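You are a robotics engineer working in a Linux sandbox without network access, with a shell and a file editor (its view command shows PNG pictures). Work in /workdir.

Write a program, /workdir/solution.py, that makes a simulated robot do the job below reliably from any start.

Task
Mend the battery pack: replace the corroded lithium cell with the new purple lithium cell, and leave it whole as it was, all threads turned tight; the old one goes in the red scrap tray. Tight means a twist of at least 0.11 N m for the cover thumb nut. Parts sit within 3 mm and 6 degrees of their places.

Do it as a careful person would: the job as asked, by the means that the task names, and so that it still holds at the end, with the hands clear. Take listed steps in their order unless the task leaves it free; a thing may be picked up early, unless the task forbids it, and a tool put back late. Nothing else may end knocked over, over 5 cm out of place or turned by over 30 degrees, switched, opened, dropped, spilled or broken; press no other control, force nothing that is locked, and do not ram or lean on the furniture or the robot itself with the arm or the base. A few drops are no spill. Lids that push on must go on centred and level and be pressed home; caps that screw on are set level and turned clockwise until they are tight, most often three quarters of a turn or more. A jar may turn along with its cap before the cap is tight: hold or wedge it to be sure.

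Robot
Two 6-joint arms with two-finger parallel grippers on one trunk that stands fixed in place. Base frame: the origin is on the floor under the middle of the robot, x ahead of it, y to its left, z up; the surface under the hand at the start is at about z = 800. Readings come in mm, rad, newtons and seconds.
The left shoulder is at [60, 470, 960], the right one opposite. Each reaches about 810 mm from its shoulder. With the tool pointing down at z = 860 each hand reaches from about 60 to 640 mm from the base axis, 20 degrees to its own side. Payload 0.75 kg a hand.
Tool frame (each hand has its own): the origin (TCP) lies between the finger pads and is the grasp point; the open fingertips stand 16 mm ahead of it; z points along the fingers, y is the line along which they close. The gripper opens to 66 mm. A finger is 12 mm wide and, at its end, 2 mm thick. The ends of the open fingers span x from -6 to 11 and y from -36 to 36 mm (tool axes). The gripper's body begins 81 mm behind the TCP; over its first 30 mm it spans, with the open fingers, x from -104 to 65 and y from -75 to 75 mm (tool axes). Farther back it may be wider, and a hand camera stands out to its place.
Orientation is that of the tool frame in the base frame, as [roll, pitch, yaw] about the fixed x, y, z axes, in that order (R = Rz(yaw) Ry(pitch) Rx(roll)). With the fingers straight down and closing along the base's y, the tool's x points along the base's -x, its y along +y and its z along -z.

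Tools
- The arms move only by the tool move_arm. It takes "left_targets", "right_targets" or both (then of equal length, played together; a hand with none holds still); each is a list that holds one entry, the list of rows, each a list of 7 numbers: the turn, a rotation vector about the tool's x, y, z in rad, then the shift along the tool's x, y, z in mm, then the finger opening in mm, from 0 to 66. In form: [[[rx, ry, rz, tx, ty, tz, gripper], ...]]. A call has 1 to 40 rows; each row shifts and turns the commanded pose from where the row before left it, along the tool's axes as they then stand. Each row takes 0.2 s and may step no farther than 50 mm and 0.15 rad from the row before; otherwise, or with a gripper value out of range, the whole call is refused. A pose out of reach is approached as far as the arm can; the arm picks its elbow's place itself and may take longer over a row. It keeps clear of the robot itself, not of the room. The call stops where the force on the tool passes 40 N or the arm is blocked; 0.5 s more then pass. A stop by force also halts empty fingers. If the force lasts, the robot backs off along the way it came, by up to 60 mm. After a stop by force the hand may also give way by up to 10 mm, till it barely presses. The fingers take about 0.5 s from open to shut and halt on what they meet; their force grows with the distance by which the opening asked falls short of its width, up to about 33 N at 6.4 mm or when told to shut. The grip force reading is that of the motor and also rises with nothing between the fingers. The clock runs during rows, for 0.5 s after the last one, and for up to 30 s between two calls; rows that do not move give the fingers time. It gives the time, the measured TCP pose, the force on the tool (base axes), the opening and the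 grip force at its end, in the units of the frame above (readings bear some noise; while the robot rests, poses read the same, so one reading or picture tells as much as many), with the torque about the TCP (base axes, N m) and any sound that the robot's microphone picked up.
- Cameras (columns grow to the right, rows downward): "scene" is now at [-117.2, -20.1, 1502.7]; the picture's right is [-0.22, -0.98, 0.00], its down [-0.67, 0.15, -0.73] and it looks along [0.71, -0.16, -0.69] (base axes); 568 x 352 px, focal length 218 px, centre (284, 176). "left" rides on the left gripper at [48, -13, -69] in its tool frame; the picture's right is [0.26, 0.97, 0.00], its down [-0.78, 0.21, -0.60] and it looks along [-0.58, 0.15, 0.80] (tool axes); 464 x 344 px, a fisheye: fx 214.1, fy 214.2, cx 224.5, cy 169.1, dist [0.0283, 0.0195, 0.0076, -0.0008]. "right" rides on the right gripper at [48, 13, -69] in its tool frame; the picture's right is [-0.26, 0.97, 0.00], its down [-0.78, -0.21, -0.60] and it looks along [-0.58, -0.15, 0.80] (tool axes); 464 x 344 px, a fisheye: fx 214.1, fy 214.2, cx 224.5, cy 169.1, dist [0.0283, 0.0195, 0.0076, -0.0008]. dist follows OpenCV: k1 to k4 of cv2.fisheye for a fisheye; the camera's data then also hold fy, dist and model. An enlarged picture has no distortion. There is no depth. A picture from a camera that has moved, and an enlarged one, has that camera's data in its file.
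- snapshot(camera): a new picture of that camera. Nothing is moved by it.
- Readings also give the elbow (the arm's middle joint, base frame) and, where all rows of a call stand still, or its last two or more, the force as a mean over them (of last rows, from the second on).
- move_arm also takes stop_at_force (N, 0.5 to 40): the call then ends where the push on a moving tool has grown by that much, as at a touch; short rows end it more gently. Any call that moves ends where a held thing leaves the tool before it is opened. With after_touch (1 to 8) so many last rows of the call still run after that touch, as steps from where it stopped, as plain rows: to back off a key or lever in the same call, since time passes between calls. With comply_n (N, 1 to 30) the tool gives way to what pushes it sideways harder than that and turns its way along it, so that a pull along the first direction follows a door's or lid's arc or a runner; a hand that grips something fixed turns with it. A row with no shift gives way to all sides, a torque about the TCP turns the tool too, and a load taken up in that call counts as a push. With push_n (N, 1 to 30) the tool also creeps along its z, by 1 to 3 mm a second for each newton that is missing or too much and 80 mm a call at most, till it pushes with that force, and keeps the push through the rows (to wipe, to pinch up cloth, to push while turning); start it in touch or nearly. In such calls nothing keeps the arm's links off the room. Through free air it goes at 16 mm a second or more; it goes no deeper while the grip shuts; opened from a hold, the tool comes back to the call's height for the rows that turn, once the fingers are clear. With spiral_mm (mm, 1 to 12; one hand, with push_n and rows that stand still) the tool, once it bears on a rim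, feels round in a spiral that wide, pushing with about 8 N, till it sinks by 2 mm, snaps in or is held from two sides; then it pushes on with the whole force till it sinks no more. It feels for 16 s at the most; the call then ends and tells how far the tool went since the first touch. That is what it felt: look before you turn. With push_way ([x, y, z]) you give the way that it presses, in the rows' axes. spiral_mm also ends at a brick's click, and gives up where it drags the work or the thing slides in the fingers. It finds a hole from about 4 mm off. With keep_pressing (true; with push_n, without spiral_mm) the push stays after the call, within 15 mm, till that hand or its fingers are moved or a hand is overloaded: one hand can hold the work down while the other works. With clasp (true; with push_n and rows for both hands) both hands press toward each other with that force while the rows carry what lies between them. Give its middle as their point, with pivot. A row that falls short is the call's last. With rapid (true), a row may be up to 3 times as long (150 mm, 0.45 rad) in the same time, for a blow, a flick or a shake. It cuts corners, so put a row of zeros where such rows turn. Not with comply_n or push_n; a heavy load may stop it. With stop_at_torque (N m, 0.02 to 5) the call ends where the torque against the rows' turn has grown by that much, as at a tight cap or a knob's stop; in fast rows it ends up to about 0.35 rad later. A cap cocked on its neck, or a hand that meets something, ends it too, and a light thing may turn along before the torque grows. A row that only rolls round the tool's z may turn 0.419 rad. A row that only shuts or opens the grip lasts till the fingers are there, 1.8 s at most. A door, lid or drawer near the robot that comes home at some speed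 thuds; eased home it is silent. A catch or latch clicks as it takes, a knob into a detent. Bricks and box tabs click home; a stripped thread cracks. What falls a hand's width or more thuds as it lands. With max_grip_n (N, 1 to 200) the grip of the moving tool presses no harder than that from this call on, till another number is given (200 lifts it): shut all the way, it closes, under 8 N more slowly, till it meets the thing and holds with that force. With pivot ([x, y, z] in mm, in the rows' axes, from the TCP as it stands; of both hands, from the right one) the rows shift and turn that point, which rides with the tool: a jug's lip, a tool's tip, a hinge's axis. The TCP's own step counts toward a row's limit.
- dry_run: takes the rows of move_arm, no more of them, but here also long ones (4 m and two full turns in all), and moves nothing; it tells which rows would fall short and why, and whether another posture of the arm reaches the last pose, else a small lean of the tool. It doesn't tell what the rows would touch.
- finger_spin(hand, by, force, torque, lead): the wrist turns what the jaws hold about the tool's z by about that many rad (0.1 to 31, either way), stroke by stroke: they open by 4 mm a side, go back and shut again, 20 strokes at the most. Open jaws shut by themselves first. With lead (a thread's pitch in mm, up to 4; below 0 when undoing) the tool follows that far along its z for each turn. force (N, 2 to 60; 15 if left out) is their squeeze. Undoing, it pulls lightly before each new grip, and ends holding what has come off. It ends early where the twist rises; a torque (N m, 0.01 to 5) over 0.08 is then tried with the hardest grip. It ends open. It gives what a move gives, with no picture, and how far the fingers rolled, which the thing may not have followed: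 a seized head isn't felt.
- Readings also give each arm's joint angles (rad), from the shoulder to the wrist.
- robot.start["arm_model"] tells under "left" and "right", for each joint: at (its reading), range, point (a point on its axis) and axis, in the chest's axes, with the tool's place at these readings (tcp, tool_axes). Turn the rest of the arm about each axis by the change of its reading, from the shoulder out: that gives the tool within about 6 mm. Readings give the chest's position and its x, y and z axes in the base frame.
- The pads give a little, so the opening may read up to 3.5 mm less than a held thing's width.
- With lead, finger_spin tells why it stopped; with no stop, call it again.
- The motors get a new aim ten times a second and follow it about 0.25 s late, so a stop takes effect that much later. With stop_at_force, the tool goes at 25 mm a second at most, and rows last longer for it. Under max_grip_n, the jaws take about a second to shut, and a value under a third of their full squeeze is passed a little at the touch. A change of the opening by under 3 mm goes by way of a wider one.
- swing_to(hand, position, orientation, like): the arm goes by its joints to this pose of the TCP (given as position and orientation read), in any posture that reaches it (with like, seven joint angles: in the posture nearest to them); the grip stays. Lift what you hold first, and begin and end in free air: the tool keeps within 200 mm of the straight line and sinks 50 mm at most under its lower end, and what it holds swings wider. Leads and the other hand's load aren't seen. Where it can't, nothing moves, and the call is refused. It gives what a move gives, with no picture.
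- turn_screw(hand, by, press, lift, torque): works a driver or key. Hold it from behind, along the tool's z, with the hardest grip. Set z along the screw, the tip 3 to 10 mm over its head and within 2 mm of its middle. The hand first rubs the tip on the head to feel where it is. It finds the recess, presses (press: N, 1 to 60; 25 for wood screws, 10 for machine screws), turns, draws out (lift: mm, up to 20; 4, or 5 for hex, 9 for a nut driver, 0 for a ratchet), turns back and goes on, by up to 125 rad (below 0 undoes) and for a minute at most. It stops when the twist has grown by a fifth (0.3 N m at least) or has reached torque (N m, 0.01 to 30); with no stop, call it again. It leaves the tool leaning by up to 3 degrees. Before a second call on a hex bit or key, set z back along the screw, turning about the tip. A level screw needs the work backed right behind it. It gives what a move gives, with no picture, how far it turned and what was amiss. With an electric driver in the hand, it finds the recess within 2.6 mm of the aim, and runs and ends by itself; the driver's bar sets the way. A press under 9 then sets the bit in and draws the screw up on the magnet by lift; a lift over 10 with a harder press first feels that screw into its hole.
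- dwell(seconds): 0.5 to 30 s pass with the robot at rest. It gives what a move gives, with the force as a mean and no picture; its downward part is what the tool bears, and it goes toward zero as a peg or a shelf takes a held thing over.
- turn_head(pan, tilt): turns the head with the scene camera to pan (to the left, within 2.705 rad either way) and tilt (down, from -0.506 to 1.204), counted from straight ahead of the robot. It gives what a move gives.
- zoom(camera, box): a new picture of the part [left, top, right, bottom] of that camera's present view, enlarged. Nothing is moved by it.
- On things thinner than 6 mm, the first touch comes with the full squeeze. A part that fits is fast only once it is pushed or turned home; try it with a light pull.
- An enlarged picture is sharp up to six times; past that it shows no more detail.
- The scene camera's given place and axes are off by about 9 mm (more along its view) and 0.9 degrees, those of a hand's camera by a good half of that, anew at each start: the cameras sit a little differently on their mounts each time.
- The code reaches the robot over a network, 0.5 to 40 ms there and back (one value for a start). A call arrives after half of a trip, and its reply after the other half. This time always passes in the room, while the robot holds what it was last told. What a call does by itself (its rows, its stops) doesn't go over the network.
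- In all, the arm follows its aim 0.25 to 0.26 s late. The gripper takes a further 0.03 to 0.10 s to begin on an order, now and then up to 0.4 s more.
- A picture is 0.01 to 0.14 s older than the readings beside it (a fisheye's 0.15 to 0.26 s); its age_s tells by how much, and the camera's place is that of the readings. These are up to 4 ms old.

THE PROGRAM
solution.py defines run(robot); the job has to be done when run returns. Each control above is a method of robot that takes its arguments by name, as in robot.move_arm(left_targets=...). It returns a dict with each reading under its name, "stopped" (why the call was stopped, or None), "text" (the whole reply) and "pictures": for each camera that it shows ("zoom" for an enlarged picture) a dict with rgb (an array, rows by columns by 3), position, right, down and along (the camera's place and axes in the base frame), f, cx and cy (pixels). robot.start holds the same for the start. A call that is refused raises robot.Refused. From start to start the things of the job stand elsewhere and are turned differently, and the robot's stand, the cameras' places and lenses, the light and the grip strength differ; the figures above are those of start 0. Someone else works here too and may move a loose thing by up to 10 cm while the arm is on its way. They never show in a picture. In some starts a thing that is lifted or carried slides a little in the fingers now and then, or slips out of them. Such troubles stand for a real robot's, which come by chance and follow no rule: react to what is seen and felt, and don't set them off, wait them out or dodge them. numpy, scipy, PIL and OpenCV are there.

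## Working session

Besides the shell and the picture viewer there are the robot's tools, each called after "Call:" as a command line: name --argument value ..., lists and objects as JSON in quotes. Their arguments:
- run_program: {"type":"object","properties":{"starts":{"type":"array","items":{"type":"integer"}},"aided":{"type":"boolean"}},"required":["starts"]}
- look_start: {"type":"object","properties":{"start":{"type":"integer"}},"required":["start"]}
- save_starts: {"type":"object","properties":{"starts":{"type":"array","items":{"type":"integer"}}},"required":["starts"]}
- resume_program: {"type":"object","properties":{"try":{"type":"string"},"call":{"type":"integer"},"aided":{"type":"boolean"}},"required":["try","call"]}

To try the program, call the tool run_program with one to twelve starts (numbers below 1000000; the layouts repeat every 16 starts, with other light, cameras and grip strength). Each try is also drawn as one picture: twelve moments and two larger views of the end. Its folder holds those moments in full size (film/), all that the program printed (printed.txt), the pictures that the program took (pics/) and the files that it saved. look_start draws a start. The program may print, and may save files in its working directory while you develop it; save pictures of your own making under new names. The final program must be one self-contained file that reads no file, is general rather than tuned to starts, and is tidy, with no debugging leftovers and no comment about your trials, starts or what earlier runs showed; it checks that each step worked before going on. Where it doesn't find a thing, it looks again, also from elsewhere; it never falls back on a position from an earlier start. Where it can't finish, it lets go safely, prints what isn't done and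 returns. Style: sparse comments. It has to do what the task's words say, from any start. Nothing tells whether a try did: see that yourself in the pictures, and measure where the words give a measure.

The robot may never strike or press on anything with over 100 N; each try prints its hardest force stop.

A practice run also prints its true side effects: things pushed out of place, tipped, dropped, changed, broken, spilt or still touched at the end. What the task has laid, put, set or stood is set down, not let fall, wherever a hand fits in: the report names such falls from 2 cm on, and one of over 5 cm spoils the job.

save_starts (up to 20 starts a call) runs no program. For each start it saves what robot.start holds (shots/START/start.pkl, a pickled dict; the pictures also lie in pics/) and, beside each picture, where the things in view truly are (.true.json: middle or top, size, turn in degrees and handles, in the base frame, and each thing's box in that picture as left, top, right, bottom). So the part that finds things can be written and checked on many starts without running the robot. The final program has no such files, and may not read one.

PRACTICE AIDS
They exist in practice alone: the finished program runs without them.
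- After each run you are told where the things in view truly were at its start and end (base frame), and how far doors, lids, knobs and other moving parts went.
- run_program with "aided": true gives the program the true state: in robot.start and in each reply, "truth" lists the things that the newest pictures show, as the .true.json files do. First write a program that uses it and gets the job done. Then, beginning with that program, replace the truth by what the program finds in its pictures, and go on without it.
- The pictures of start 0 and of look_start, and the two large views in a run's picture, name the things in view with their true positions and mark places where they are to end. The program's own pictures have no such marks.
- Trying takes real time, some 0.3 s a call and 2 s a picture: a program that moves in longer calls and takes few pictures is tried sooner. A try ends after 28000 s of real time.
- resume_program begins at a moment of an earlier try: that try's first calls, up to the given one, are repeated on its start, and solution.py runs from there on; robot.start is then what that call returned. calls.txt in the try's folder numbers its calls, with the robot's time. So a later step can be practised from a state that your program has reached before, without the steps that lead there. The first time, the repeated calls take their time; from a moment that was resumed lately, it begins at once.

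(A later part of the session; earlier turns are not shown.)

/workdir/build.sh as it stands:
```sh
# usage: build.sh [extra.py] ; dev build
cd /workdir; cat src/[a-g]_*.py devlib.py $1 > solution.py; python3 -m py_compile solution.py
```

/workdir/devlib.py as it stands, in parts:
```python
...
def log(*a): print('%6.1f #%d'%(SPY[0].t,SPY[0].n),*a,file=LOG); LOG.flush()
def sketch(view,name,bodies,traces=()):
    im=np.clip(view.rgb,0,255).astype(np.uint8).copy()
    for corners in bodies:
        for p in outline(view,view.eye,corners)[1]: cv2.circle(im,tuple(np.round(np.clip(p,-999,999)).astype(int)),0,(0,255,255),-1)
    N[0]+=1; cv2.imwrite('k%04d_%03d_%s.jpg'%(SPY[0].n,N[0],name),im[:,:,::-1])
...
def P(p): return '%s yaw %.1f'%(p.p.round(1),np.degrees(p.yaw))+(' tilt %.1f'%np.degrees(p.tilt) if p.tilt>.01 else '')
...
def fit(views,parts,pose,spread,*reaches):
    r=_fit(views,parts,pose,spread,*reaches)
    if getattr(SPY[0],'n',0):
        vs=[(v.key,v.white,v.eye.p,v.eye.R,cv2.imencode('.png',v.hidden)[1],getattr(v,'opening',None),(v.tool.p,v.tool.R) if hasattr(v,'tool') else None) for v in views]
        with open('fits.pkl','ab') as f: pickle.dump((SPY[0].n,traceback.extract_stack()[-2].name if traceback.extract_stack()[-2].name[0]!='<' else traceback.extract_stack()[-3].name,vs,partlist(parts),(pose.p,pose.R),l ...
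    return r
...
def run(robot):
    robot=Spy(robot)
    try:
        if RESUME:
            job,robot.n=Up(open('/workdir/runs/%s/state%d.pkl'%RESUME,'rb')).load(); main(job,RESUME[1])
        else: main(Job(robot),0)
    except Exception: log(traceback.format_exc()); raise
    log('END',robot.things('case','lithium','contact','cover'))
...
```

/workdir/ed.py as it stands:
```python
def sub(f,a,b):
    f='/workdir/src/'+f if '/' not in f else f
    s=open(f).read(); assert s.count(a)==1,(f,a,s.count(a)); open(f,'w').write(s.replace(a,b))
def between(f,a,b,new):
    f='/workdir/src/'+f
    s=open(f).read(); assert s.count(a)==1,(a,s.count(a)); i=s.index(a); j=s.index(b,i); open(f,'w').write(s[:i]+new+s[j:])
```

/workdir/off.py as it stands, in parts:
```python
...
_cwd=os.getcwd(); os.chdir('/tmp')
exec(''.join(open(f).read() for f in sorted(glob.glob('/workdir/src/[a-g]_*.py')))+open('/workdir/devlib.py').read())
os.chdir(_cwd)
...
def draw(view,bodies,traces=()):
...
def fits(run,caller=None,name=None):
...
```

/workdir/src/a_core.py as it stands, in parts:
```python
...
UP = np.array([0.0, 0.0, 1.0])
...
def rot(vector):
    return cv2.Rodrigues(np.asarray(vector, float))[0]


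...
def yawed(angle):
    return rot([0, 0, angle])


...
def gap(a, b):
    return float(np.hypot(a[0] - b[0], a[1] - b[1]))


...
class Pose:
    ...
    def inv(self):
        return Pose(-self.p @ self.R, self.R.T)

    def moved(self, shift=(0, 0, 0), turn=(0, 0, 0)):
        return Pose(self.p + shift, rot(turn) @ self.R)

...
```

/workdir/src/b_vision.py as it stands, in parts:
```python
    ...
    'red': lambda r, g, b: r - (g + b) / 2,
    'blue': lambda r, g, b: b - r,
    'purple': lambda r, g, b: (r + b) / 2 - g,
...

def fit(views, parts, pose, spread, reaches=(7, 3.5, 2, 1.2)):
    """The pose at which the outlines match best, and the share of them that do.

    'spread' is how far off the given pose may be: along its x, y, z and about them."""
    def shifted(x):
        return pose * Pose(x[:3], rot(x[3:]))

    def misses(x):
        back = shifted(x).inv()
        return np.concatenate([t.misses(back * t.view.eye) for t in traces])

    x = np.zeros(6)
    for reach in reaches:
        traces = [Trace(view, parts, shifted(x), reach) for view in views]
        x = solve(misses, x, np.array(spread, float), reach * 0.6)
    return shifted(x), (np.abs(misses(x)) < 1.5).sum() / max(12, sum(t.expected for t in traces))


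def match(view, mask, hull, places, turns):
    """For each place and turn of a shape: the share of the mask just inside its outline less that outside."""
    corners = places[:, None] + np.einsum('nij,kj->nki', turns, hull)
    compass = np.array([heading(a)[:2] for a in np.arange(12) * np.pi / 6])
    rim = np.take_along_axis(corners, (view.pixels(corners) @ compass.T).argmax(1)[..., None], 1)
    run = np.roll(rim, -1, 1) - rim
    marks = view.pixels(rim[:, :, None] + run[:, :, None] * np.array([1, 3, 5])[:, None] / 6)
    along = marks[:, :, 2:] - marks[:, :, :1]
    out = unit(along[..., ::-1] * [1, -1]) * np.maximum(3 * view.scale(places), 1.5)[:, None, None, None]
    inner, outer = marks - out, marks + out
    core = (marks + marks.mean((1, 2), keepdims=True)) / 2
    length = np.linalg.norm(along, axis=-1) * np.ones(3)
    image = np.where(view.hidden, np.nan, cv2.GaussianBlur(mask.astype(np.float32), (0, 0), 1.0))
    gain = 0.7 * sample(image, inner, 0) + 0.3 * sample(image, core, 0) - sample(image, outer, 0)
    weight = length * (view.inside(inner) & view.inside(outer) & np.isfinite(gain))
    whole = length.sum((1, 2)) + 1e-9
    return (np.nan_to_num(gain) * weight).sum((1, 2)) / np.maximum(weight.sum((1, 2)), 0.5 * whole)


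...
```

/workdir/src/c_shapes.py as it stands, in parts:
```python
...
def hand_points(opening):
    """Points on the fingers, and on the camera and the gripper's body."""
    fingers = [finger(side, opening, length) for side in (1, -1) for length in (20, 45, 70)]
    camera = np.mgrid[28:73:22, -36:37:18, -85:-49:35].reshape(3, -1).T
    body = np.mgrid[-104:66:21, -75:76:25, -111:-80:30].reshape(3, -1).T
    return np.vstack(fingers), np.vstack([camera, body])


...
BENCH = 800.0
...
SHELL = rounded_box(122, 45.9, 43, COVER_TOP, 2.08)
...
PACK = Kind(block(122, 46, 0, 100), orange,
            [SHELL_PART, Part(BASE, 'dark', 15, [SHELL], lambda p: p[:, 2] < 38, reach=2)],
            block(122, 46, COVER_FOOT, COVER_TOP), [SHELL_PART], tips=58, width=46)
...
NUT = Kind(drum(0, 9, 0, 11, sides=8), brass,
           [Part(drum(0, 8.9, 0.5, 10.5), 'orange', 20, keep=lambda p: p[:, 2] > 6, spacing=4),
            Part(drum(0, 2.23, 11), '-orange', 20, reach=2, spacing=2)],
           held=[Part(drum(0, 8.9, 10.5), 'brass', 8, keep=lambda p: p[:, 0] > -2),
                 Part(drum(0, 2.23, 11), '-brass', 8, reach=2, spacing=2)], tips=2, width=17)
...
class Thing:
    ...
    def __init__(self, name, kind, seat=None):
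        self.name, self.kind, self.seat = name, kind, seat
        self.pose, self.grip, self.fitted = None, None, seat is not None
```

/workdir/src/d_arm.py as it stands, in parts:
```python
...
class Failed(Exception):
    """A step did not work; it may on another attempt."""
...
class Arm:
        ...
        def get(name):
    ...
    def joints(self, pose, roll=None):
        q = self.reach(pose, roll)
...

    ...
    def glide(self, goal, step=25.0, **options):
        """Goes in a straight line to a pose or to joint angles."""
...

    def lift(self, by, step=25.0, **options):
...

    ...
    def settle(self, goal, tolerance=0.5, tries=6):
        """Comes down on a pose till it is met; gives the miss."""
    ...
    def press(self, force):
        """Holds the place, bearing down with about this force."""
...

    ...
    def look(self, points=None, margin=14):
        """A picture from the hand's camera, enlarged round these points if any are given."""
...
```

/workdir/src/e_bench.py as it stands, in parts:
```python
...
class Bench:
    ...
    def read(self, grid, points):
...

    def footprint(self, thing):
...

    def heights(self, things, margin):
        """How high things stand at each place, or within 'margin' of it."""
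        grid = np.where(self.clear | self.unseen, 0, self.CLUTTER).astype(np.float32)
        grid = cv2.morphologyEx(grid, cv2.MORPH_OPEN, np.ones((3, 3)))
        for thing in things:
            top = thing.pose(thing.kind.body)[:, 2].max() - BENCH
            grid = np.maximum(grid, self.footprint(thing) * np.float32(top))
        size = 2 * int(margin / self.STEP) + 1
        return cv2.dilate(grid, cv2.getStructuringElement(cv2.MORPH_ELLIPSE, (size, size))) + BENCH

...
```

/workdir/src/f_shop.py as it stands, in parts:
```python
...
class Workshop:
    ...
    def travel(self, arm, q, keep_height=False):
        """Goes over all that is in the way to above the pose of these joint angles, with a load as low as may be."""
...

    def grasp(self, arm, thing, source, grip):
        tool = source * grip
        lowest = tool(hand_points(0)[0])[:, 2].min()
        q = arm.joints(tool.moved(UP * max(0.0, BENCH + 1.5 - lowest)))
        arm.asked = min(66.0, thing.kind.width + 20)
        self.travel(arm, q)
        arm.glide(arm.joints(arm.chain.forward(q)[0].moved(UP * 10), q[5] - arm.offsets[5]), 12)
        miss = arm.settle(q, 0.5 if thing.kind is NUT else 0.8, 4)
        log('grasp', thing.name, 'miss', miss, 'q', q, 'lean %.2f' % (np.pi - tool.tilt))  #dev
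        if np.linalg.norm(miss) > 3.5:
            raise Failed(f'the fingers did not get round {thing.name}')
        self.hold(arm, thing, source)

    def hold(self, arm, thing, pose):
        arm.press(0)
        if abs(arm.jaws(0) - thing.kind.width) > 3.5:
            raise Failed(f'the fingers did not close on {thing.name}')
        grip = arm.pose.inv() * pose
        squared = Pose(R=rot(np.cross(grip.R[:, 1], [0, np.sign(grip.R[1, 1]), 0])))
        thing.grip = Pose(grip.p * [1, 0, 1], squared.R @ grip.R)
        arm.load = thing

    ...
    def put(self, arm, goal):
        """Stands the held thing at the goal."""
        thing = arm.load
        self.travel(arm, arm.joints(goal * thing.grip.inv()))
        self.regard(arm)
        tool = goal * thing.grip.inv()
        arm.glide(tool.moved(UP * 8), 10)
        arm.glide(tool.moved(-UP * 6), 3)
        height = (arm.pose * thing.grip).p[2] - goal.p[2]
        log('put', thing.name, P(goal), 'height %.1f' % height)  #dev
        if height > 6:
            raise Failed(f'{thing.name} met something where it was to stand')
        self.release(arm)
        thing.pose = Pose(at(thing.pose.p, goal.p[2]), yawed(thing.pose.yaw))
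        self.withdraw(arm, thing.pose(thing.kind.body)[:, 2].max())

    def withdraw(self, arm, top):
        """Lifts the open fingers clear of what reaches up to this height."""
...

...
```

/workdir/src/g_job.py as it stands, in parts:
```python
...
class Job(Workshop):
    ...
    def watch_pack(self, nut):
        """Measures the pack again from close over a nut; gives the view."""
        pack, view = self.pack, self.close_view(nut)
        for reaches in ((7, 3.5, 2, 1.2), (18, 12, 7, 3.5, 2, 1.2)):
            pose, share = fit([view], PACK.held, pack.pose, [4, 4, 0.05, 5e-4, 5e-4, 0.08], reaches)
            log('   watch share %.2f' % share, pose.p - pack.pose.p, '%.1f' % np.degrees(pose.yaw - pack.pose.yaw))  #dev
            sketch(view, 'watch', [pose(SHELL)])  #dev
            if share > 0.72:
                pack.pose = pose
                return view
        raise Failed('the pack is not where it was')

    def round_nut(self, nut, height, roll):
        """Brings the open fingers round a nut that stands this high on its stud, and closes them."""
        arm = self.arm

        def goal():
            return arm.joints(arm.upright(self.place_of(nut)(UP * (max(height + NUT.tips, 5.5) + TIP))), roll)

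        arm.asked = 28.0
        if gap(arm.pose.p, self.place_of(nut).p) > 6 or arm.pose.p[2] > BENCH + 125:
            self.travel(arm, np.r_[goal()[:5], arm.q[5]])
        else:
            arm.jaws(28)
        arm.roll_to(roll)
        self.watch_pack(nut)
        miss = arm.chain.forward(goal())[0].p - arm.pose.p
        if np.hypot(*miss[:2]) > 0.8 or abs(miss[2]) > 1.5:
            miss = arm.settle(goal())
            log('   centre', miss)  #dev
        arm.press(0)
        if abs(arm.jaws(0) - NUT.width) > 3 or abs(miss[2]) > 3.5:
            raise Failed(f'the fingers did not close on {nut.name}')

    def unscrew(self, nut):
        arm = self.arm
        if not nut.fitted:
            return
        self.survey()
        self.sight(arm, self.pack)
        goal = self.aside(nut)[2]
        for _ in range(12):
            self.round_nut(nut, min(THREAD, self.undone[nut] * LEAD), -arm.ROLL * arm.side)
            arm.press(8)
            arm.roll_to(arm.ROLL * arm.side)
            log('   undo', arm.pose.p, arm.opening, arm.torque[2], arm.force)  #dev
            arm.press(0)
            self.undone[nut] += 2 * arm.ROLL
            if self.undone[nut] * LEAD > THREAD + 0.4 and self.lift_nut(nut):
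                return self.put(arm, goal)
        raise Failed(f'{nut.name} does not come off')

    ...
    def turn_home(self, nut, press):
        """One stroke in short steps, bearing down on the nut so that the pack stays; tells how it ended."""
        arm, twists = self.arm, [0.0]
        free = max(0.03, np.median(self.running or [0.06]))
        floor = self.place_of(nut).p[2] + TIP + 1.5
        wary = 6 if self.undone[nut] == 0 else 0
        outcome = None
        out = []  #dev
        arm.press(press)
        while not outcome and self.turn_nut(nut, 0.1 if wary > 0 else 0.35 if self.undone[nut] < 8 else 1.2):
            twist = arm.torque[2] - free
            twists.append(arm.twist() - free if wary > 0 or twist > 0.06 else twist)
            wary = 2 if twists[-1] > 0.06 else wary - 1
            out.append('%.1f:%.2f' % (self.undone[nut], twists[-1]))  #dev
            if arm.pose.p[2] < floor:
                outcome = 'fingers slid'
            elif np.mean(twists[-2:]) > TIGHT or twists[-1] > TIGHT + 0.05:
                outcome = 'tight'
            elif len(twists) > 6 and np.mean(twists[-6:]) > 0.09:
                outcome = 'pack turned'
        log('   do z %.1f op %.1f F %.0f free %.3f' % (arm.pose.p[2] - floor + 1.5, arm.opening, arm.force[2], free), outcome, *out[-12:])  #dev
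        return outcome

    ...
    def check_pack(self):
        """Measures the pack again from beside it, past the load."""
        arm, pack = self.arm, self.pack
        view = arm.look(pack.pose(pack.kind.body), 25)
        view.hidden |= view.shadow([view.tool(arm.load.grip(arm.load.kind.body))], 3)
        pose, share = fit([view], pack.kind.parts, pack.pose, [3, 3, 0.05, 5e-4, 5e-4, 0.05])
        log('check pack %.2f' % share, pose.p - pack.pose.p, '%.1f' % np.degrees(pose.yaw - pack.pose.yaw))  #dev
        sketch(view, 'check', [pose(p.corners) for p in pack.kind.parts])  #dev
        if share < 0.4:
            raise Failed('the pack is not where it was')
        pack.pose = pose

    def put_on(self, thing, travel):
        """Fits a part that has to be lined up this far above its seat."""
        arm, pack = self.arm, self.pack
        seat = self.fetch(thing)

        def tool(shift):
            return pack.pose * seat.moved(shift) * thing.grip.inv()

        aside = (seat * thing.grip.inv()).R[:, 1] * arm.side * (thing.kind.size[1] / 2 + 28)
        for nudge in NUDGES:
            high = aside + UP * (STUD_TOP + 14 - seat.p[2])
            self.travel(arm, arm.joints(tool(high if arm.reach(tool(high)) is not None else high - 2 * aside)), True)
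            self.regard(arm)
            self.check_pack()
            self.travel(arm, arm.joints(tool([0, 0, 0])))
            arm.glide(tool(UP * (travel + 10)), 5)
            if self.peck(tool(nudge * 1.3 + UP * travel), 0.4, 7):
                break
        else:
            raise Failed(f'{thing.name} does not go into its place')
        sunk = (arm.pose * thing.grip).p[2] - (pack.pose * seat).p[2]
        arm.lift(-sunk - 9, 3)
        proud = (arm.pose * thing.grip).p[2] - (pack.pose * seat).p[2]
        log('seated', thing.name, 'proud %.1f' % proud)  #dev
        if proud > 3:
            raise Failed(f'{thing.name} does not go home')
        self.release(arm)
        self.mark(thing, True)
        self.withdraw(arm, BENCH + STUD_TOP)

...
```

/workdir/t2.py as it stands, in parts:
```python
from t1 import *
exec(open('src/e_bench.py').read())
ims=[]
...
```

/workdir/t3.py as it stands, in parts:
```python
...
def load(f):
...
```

View /tmp/m.jpg

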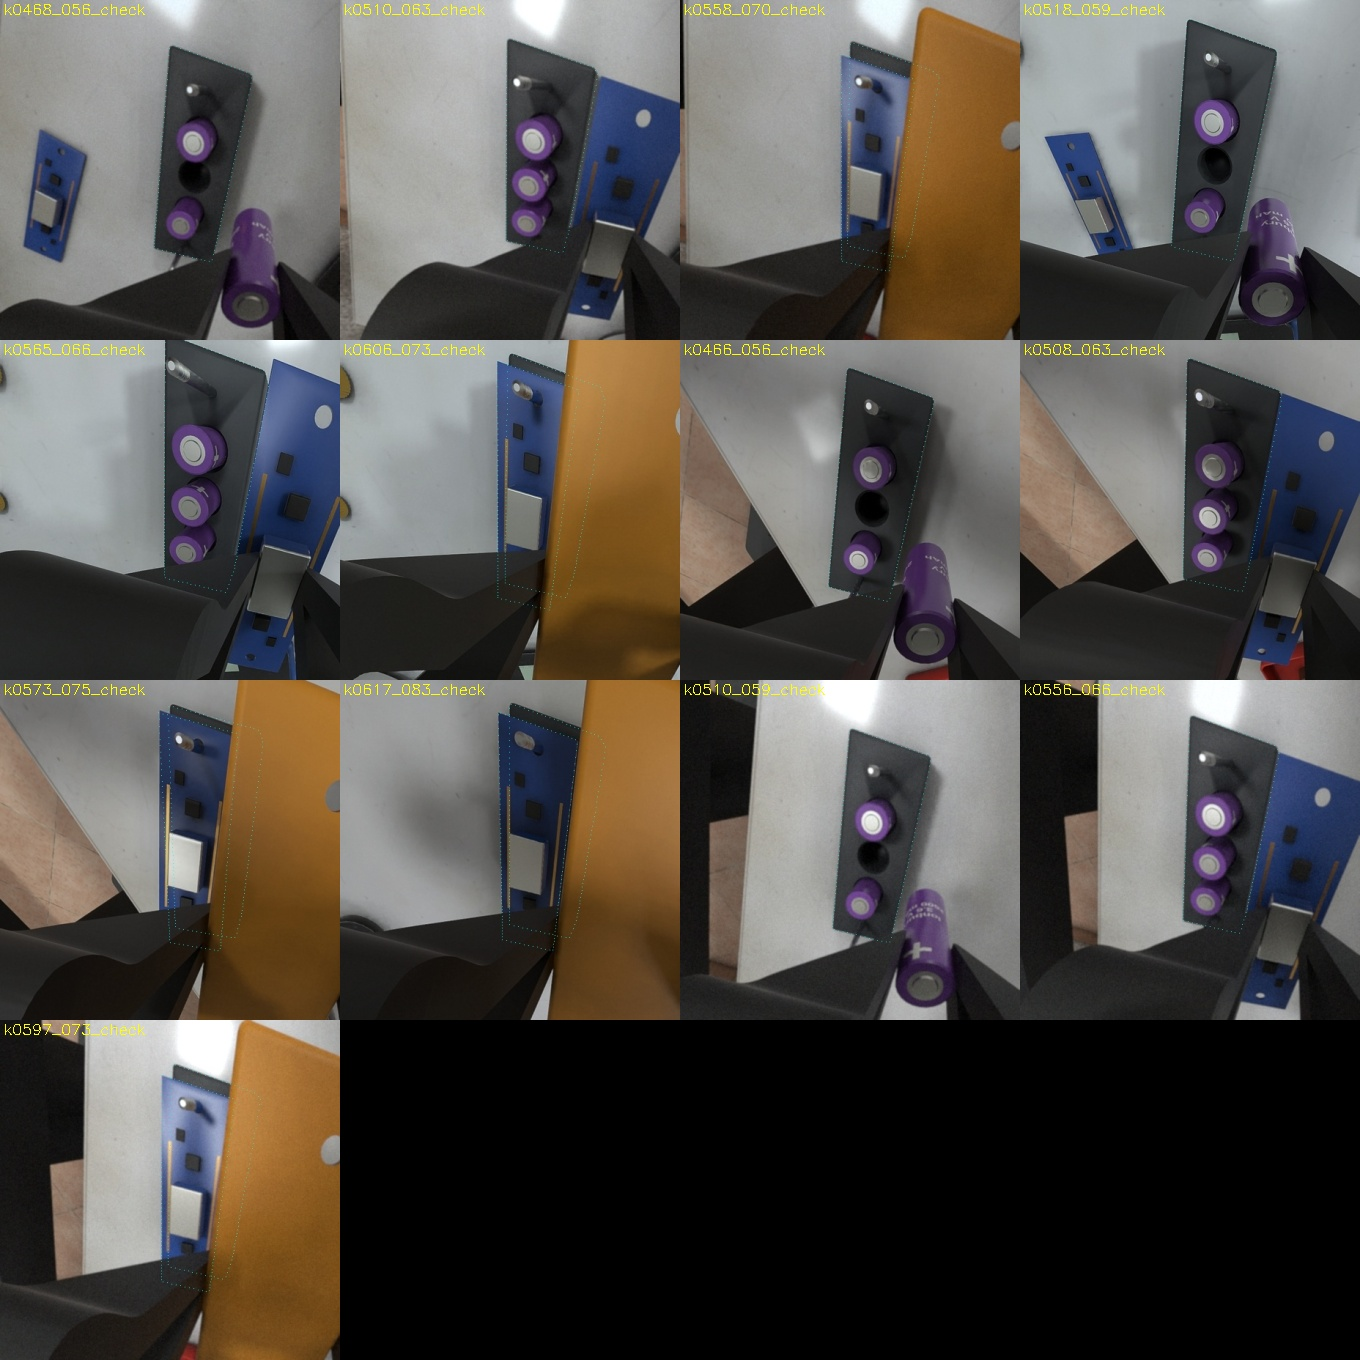

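```bash
cd /workdir && cat > /tmp/e4.py <<'EOF'
import sys; sys.path.insert(0,'/workdir')
from ed import *
sub('b_vision.py',"'blue': lambda r, g, b: b - r,","'blue': lambda r, g, b: np.maximum(b - r, 0),")
sub('b_vision.py','''def match(view''','''def refit(view, parts, pose, spread):
    """Like fit, for a body that most likely has not moved, but may have by up to 18 mm."""
    best = pose, 0.0
    for first in (3, 2, 0):
        best = max(best, fit([view], parts, pose, spread, (18, 12, 7, 3.5, 2, 1.2)[first + (first == 3):]),
                   key=lambda f: f[1])
        if best[1] > 0.9:
            break
    return best


def match(view''')
sub('b_vision.py','''    for first in (3, 2, 0):
        best = max(best, fit([view], parts, pose, spread, (18, 12, 7, 3.5, 2, 1.2)[first + (first == 3):]),
                   key=lambda f: f[1])
''','''    for reaches in ((2, 1.5, 1.2), (7, 3.5, 2, 1.2), (18, 12, 7, 3.5, 2, 1.2)):
        best = max(best, fit([view], parts, pose, spread, reaches), key=lambda f: f[1])
''')
between('g_job.py','        for reaches in ((7, 3.5, 2, 1.2), (18','    def round_nut(','''        pose, share = refit(view, PACK.held, pack.pose, [4, 4, 0.05, 5e-4, 5e-4, 0.08])
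        log('   watch share %.2f' % share, pose.p - pack.pose.p, '%.1f' % np.degrees(pose.yaw - pack.pose.yaw))  #dev
        sketch(view, 'watch', [pose(SHELL)])  #dev
        if share < 0.72:
            raise Failed('the pack is not where it was')
        pack.pose = pose
        return view

''')
sub('g_job.py','pose, share = fit([view], pack.kind.parts, pack.pose, [3, 3, 0.05, 5e-4, 5e-4, 0.05])','pose, share = refit(view, pack.kind.parts, pack.pose, [3, 3, 0.05, 5e-4, 5e-4, 0.05])')
sub('g_job.py','if share < 0.4:\n            raise','if share < 0.55:\n            raise')
sub('g_job.py','(thing.kind.size[1] / 2 + 28)','(thing.kind.size[1] + 18)')
sub('g_job.py','NUT.tips, 5.5)','NUT.tips, 6.0)')
sub('g_job.py','or abs(miss[2]) > 1.5:','or not -1.3 < miss[2] < 0.7:')
sub('g_job.py','TIP + 1.5\n','TIP + 1.2\n')
sub('g_job.py','floor + 1.5,','floor + 1.2,')
between('f_shop.py','    def grasp(self','    def hold(self','''    def confirm(self, arm, thing):
        """A last look from close by at a thing that has been measured."""
        view = arm.look(thing.pose(thing.kind.body), 20)
        pose, share = refit(view, thing.kind.parts, thing.pose, [3, 3, 0.5, 0.003, 0.003, 0.03])
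        log('confirm', thing.name, '%.2f' % share, pose.p - thing.pose.p)  #dev
        sketch(view, 'confirm', [pose(p.corners) for p in thing.kind.parts])  #dev
        measured_twice = thing.doubted and gap(thing.doubted.p, thing.pose.p) < 3
        if (share < 0.5 or gap(pose.p, thing.pose.p) > 4) and not measured_twice:
            thing.doubted = thing.pose
            raise Failed(f'{thing.name} is not where it was')

    def grasp(self, arm, thing, source, grip):
        tool, whole = source * grip, self.pack if thing.fitted else thing
        lowest = tool(hand_points(0)[0])[:, 2].min()
        tool = tool.moved(UP * max(0.0, BENCH + 1.5 - lowest))
        q = arm.joints(tool)
        arm.asked = min(66.0, thing.kind.width + 20)
        self.travel(arm, q)
        arm.glide(tool.moved(UP * max(10.0, whole.top + 8 - lowest)), 16)
        self.confirm(arm, whole)
        arm.glide(tool.moved(UP * 10), 8)
        blocked = arm.pose.p[2] > tool.p[2] + 17
        miss = tool.p - arm.pose.p if blocked else arm.settle(q, 0.5 if thing.kind is NUT else 0.8, 4)
        log('grasp', thing.name, 'miss', miss, 'q', q, 'lean %.2f' % (np.pi - tool.tilt))  #dev
        if np.linalg.norm(miss) > 3.5:
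            arm.lift(10)
            raise Failed(f'the fingers did not get round {thing.name}')
        self.hold(arm, thing, source)

''')
sub('f_shop.py','self.withdraw(arm, thing.pose(thing.kind.body)[:, 2].max())','self.withdraw(arm, thing.top)')
sub('e_bench.py','''            top = thing.pose(thing.kind.body)[:, 2].max() - BENCH
            grid = np.maximum(grid, self.footprint(thing) * np.float32(top))''','''            grid = np.maximum(grid, self.footprint(thing) * np.float32(thing.top - BENCH))''')
sub('c_shapes.py','''        self.pose, self.grip, self.fitted = None, None, seat is not None
''','''        self.pose, self.grip, self.doubted, self.fitted = None, None, None, seat is not None

    @property
    def top(self):
        return self.pose(self.kind.body)[:, 2].max()
''')
sub('/workdir/devlib.py',"traceback.extract_stack()[-2].name if traceback.extract_stack()[-2].name[0]!='<' else traceback.extract_stack()[-3].name","[s.name for s in traceback.extract_stack()[:-1] if s.name[0]!='<' and s.name!='refit'][-1]")
EOF
python3 /tmp/e4.py && sh build.sh && cat > /tmp/t1.py <<'EOF'
exec(open('/workdir/off.py').read())
import collections
res=collections.defaultdict(list)
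for run in ('030_start32','030_start33','030_start34','030_start36'):
    for r in fits(run,('check_pack','watch_pack')):
        p,s=refit(r.views[0],r.parts,r.pose,r.spread)
        res[r.caller].append((r.share,s,gap(p.p,r.result.p)))
        if r.caller=='check_pack' or gap(p.p,r.result.p)>.3: print(run,r.n,r.caller,r.name,'%.2f %.2f'%(r.share,s),p.p-r.pose.p,r.result.p-r.pose.p)
    for r in fits(run,('sight','regard'),('BOARD.parts','BOARD.held','BOARDED.parts')):
        p,s=fit(r.views,r.parts,r.pose,r.spread,*r.reaches)
        print('   ',run,r.n,r.caller,r.name,'%.2f %.2f'%(r.share,s),p.p-r.result.p)
for k,v in res.items(): print(k,np.percentile(v,[0,5,50,100],axis=0))
EOF
python3 /tmp/t1.py | cut -c1-150 | head -90; python3 - <<'EOF'
import json,glob
for f in sorted(glob.glob('/workdir/shots/*/pics/000_scene.true.json')):
    d=json.load(open(f)); d=d if isinstance(d,list) else d.get('things',d)
    print(f.split('/')[3],[(t['name'][:9],t.get('tilt'),t.get('centre')) for t in d if 'lithium' in t['name']],end='; ')
EOF
```

```text
030_start32 468 check_pack BARE.parts 1.00 1.00 [-0.26  0.06  0.02] [-0.26  0.06  0.02]
030_start32 510 check_pack BARE.parts 0.99 0.99 [-0.09  0.33  0.  ] [-0.09  0.33  0.  ]
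030_start32 558 check_pack BOARDED.parts 0.80 0.80 [0.17 0.06 0.  ] [0.16 0.06 0.  ]
    030_start32 294 sight BOARDED.parts 0.90 0.90 [-0.    0.01 -0.01]
    030_start32 294 sight BOARDED.parts 0.90 0.90 [-0.    0.01 -0.01]
    030_start32 294 sight BOARDED.parts 0.05 0.07 [-1.06 -0.71 -2.73]
    030_start32 307 regard BOARD.held 1.00 1.00 [ 0.   -0.   -0.04]
    030_start32 495 sight BOARD.parts 1.00 1.00 [ 0.    0.   -0.01]
    030_start32 495 sight BOARD.parts 0.71 0.71 [ 0.    0.04 -0.01]
    030_start32 495 sight BOARD.parts 0.71 0.71 [ 0.    0.04 -0.01]
    030_start32 508 regard BOARD.held 1.00 1.00 [-0.01 -0.   -0.  ]
    030_start32 538 sight BOARDED.parts 0.90 0.90 [-0.01 -0.   -0.01]
    030_start32 538 sight BOARDED.parts 0.90 0.90 [-0.01 -0.   -0.01]
    030_start32 538 sight BOARDED.parts 0.06 0.10 [-4.15 -0.25  2.54]
030_start33 298 watch_pack PACK.held 1.00 0.93 [12.33  5.94  0.07] [ 1.88 11.12  0.03]
030_start33 518 check_pack BARE.parts 1.00 1.00 [-0.21  0.33 -0.01] [-0.21  0.33 -0.01]
030_start33 565 check_pack BARE.parts 1.00 1.00 [-0.27 -0.17  0.  ] [-0.27 -0.17  0.  ]
030_start33 606 check_pack BOARDED.parts 1.00 1.00 [-0.05 -0.2   0.  ] [-0.05 -0.2   0.  ]
    030_start33 369 sight BOARDED.parts 0.80 0.80 [0. 0. 0.]
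    030_start33 369 sight BOARDED.parts 0.80 0.80 [-0. -0. -0.]
    030_start33 369 sight BOARDED.parts 0.80 0.80 [0. 0. 0.]
    030_start33 380 regard BOARD.held 1.00 1.00 [-0. -0. -0.]
    030_start33 548 sight BOARD.parts 1.00 1.00 [ 0. -0. -0.]
    030_start33 548 sight BOARD.parts 0.71 0.71 [-0. -0.  0.]
    030_start33 548 sight BOARD.parts 0.16 0.09 [ 0.6   1.43 -0.36]
    030_start33 563 regard BOARD.held 1.00 1.00 [-0.  0. -0.]
    030_start33 586 sight BOARDED.parts 0.81 0.81 [-0. -0.  0.]
    030_start33 586 sight BOARDED.parts 0.81 0.81 [-0. -0.  0.]
    030_start33 586 sight BOARDED.parts 0.81 0.81 [-0.  0. -0.]
030_start34 466 check_pack BARE.parts 0.86 0.86 [0.14 0.36 0.01] [0.14 0.36 0.01]
030_start34 508 check_pack BARE.parts 1.00 1.00 [ 0.44  0.62 -0.  ] [ 0.44  0.62 -0.  ]
030_start34 573 check_pack BOARDED.parts 0.39 0.99 [ 0.3   0.27 -0.  ] [ 3.15 -1.19 -0.02]
030_start34 617 check_pack BOARDED.parts 0.81 0.81 [-0.43 -0.12  0.  ] [-0.41 -0.13  0.  ]
    030_start34 293 sight BOARDED.parts 0.86 0.86 [ 0.01  0.   -0.01]
    030_start34 293 sight BOARDED.parts 0.86 0.86 [ 0.01  0.   -0.01]
    030_start34 293 sight BOARDED.parts 0.86 0.86 [ 0.01  0.   -0.01]
    030_start34 304 regard BOARD.held 1.00 1.00 [ 0.   -0.   -0.01]
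    030_start34 495 sight BOARD.parts 1.00 1.00 [-0.01 -0.   -0.02]
    030_start34 495 sight BOARD.parts 0.71 0.71 [-0.02 -0.01 -0.02]
    030_start34 495 sight BOARD.parts 0.72 0.72 [-0.   -0.   -0.01]
    030_start34 506 regard BOARD.held 0.99 1.00 [-0.04  0.05 -0.36]
    030_start34 529 sight BOARDED.parts 0.87 0.87 [ 0.    0.   -0.02]
    030_start34 529 sight BOARDED.parts 0.14 0.13 [ 0.5  -0.37 -0.14]
    030_start34 529 sight BOARDED.parts 0.87 0.87 [ 0.    0.   -0.02]
    030_start34 553 sight BOARDED.parts 0.85 0.85 [ 0.01  0.01 -0.03]
    030_start34 553 sight BOARDED.parts 0.85 0.85 [ 0.01  0.01 -0.03]
    030_start34 553 sight BOARDED.parts 0.85 0.85 [ 0.01  0.01 -0.03]
    030_start34 595 sight BOARDED.parts 0.85 0.85 [ 0.    0.   -0.03]
    030_start34 595 sight BOARDED.parts 0.18 0.17 [ 0.19 -0.23  0.02]
    030_start34 595 sight BOARDED.parts 0.85 0.85 [ 0.    0.   -0.03]
030_start36 510 check_pack BARE.parts 1.00 1.00 [-0.32  0.13  0.  ] [-0.32  0.13  0.  ]
030_start36 556 check_pack BARE.parts 1.00 1.00 [-0.45  0.46  0.  ] [-0.45  0.46  0.  ]
030_start36 597 check_pack BOARDED.parts 0.96 0.96 [0.13 0.01 0.  ] [0.13 0.02 0.  ]
    030_start36 370 sight BOARDED.parts 0.86 0.86 [ 0. -0. -0.]
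    030_start36 370 sight BOARDED.parts 0.86 0.86 [ 0. -0. -0.]
    030_start36 370 sight BOARDED.parts 0.06 0.05 [-0.2   0.06 -0.17]
    030_start36 381 regard BOARD.held 1.00 1.00 [-0. -0. -0.]
    030_start36 541 sight BOARD.parts 1.00 1.00 [-0.  0.  0.]
    030_start36 541 sight BOARD.parts 0.72 0.72 [-0.01  0.    0.  ]
    030_start36 541 sight BOARD.parts 0.72 0.72 [-0.01  0.    0.  ]
    030_start36 554 regard BOARD.held 1.00 1.00 [ 0.   -0.    0.01]
    030_start36 577 sight BOARDED.parts 0.87 0.87 [ 0.  0. -0.]
    030_start36 577 sight BOARDED.parts 0.87 0.87 [ 0.  0. -0.]
    030_start36 577 sight BOARDED.parts 0.18 0.12 [ 1.27  2.14 -1.01]
watch_pack [[ 0.96  0.93  0.  ]
 [ 0.99  0.99  0.  ]
 [ 1.    1.    0.  ]
 [ 1.    1.   11.66]]
check_pack [[0.39 0.8  0.  ]
 [0.63 0.8  0.  ]
 [1.   1.   0.  ]
 [1.   1.   3.21]]
0 [('purple li', 0, [330.0, -83.0, 832.0])]; 1 [('purple li', 0, [510.0, -42.0, 832.0])]; 10 [('purple li', 0, [325.0, -87.0, 832.0])]; 11 [('purple li', 0, [269.0, 76.0, 832.0])]; 12 [('purple li', 0, [413.0, 71.0, 832.0])]; 13 [('purple li', 0, [497.0, -59.0, 832.0])]; 14 [('purple li', 0, [344.0, -122.0, 832.0])]; 15 [('purple li', 0, [455.0, -117.0, 832.0])]; 2 [('purple li', 0, [450.0, 44.0, 832.0])]; 3 [('purple li', 0, [485.0, -22.0, 832.0])]; 4 [('purple li', 0, [388.0, -175.0, 832.0])]; 5 [('purple li', 0, [432.0, -180.0, 832.0])]; 6 [('purple li', 0, [389.0, -114.0, 832.0])]; 7 [('purple li', 0, [441.0, -70.0, 832.0])]; 8 [('purple li', 0, [462.0, 64.0, 832.0])]; 9 [('purple li', 0, [383.0, -41.0, 832.0])]; 
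```

```bash
cd /workdir && awk -F'#' '{split($2,a," "); if (a[1]>=200 && a[1]<=330) print}' runs/030_start33/log.txt | grep -v "shows\|survey" | cut -c1-170; cat > /tmp/t1.py <<'EOF'
exec(open('/workdir/off.py').read())
ims=[]
for r in fits('030_start33',('watch_pack',)):
    if r.n!=298: continue
    for reaches in ((2, 1.5, 1.2), (7, 3.5, 2, 1.2), (18, 12, 7, 3.5, 2, 1.2)):
        p,s=fit(r.views,r.parts,r.pose,r.spread,reaches); print(reaches,s,P(p),P(r.pose))
        ims.append(draw(r.views[0],[p(SHELL)]))
    ims.append(draw(r.views[0],[r.pose(SHELL)]))
cv2.imwrite('/tmp/m.jpg',np.hstack(ims[:4]))
EOF
python3 /tmp/t1.py
```

```text
 226.1 #201 regard thumb nut 1 share 0.71 [-0.72  0.17  0.69] [-0.51  0.74  0.03] grip [ 0.72  0.17 17.31]
 228.4 #203 put thumb nut 1 [388. 160. 800.] yaw -45.0 height -0.9
 231.2 #206 CHECKPOINT 2 call 206 cpu 8 [('tery case', [458.0, 246.0, 849.0], -46.0, 0), ('hium cell', [510.0, -42.0, 832.0], 21.0, 0), ('ery cover', [458.0, 246.0, 865.0
 231.2 #206 == taking off thumb nut 2 0
 244.2 #216 sight left the pack [455.5 257.5 800.3] yaw -44.8 share [0.9 0.9 0.9] moved [ 0.11  0.27 -0.2 ]
 248.2 #220    watch share 0.99 [ 0.25 -0.14  0.07] -0.2
 249.8 #222    centre [0.17 0.34 0.32]
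 255.8 #226    undo [421.39 291.9  909.88] 16.3 -0.03 [ 2.1 -1.2 14.9]
 261.9 #231    watch share 0.99 [0.36 1.05 0.05] 0.9
 265.1 #235    centre [-0.03  0.   -0.46]
 271.3 #239    undo [420.76 293.   910.57] 15.9 -0.13 [-0.3  0.7 15.2]
 277.4 #244    watch share 1.00 [1.13 3.46 0.06] 2.5
 280.6 #248    centre [ 0.22 -0.33  0.42]
 286.6 #252    undo [420.6  292.85 909.72] 15.6 -0.02 [ 1.4 -0.2 13.2]
 292.7 #257    watch share 1.00 [-0.59  0.31  0.05] -0.1
 294.3 #259    centre [0.39 0.04 0.27]
 300.4 #263    undo [419.7  293.89 909.62] 15.9 -0.02 [-1.5  1.  13.5]
 306.5 #268    watch share 1.00 [-0.08  1.68  0.04] 1.6
 309.7 #272    centre [ 0.13 -0.01  0.1 ]
 315.7 #276    undo [418.77 295.42 909.91] 15.9 -0.07 [ 1.2  0.  15. ]
 322.1 #281    watch share 0.99 [0.82 4.29 0.04] 4.1
 328.4 #289    centre [-0.12 -0.39 -0.19]
 335.1 #293    undo [415.69 299.28 909.66] 15.9 -0.02 [-4.7  2.4 14.6]
 341.4 #298    watch share 1.00 [ 1.88 11.12  0.03] 11.0
 344.5 #302    centre [-0.17  0.03  0.41]
 350.6 #306    undo [414.76 300.32 910.08] 15.9 -0.01 [-2.1  0.9 14.9]
 356.7 #311    watch share 1.00 [0.01 5.72 0.03] 5.5
 358.4 #313    centre [-0.14 -0.1   0.19]
 364.4 #317    undo [414.26 300.26 910.9 ] 15.9 -0.07 [ 4.8 -2.2 13.7]
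 367.4 #321 lift nut: pack risen 0.2 [1. 1.]
 375.5 #326 regard thumb nut 2 share 0.69 [-1.27  0.12 -0.27] [-0.56  0.74  0.05] grip [ 1.27  0.12 18.27]
 377.8 #328 put thumb nut 2 [452. 112. 800.] yaw -45.0 height -0.6
(2, 1.5, 1.2) 0.925 [469.7 274.1 800.7] yaw -25.6 [457.4 268.2 800.6] yaw -36.0
(7, 3.5, 2, 1.2) 1.0 [459.3 279.3 800.6] yaw -24.9 [457.4 268.2 800.6] yaw -36.0
(18, 12, 7, 3.5, 2, 1.2) 1.0 [459.3 279.3 800.6] yaw -24.9 [457.4 268.2 800.6] yaw -36.0
```

View /tmp/m.jpg

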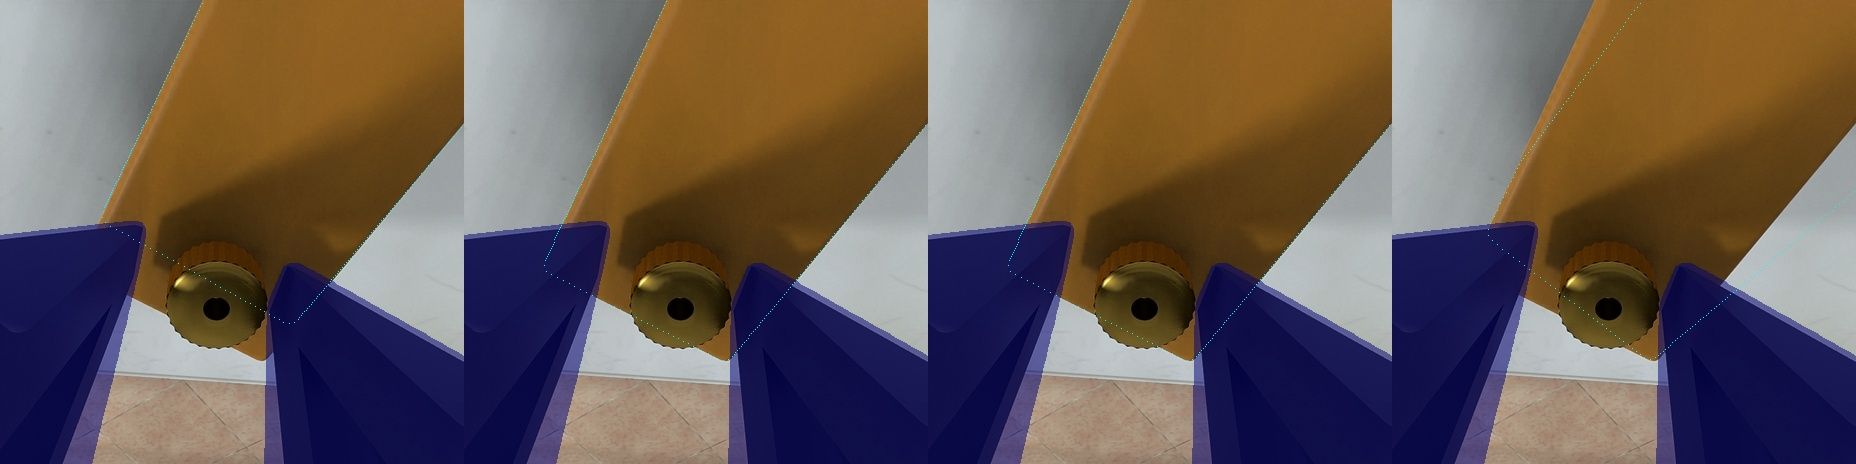

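```bash
cd /workdir && cat > /tmp/e5.py <<'EOF'
import sys; sys.path.insert(0,'/workdir')
from ed import *
between('b_vision.py','def refit(','def match(view','''def refit(view, parts, pose, spread, about=(0, 0, 0)):
    """Like fit, for a body that most likely has not moved, but may have by up to 18 mm."""
    searches = (7, 3.5, 2, 1.2), (2, 1.5, 1.2), (18, 12, 7, 3.5, 2, 1.2)
    return max((fit([view], parts, pose, spread, reaches, about) for reaches in searches), key=lambda f: f[1])


''')
sub('b_vision.py','reaches=(7, 3.5, 2, 1.2)):','reaches=(7, 3.5, 2, 1.2), about=(0, 0, 0)):')
sub('b_vision.py','''along its x, y, z and about them."""
    def shifted(x):
        return pose * Pose(x[:3], rot(x[3:]))''','''along its x, y, z and round them, at its point 'about'."""
    def shifted(x):
        return pose * Pose(x[:3] + about, rot(x[3:])) * Pose(about).inv()''')
sub('g_job.py','pack.pose, [4, 4, 0.05, 5e-4, 5e-4, 0.08])','pack.pose, [2, 2, 0.05, 5e-4, 5e-4, 0.15], nut.seat.p)')
sub('g_job.py','arm.press(8)','arm.press(9)')
EOF
python3 /tmp/e5.py && sh build.sh && cat > /tmp/t1.py <<'EOF'
exec(open('/workdir/off.py').read())
out=[]
for run in ('030_start32','030_start33'):
    for r in fits(run,('watch_pack',)):
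        v=r.views[0]; about=min(([47,0,89],[-47,0,89]),key=lambda s:gap(r.pose(s),v.tool.p))
        t=time.time(); p,s=refit(v,r.parts,r.pose,[2, 2, 0.05, 5e-4, 5e-4, 0.15],about); t=time.time()-t
        q,s2=refit(v,r.parts,r.pose*Pose(about)*Pose(R=yawed(.5))*Pose(about).inv(),[2, 2, 0.05, 5e-4, 5e-4, 0.15],about)
        out.append((r.share,s,gap(p(about),r.result(about)),t,s2,gap(q(about),p(about))))
print(np.percentile(out,[0,5,50,95,100],axis=0))
EOF
python3 /tmp/t1.py
```

```text
[[0.98 0.98 0.   0.05 0.04 0.  ]
 [0.99 0.99 0.   0.06 0.05 0.  ]
 [1.   1.   0.   0.09 1.   0.  ]
 [1.   1.   0.01 0.17 1.   3.57]
 [1.   1.   0.03 0.19 1.   8.82]]
```

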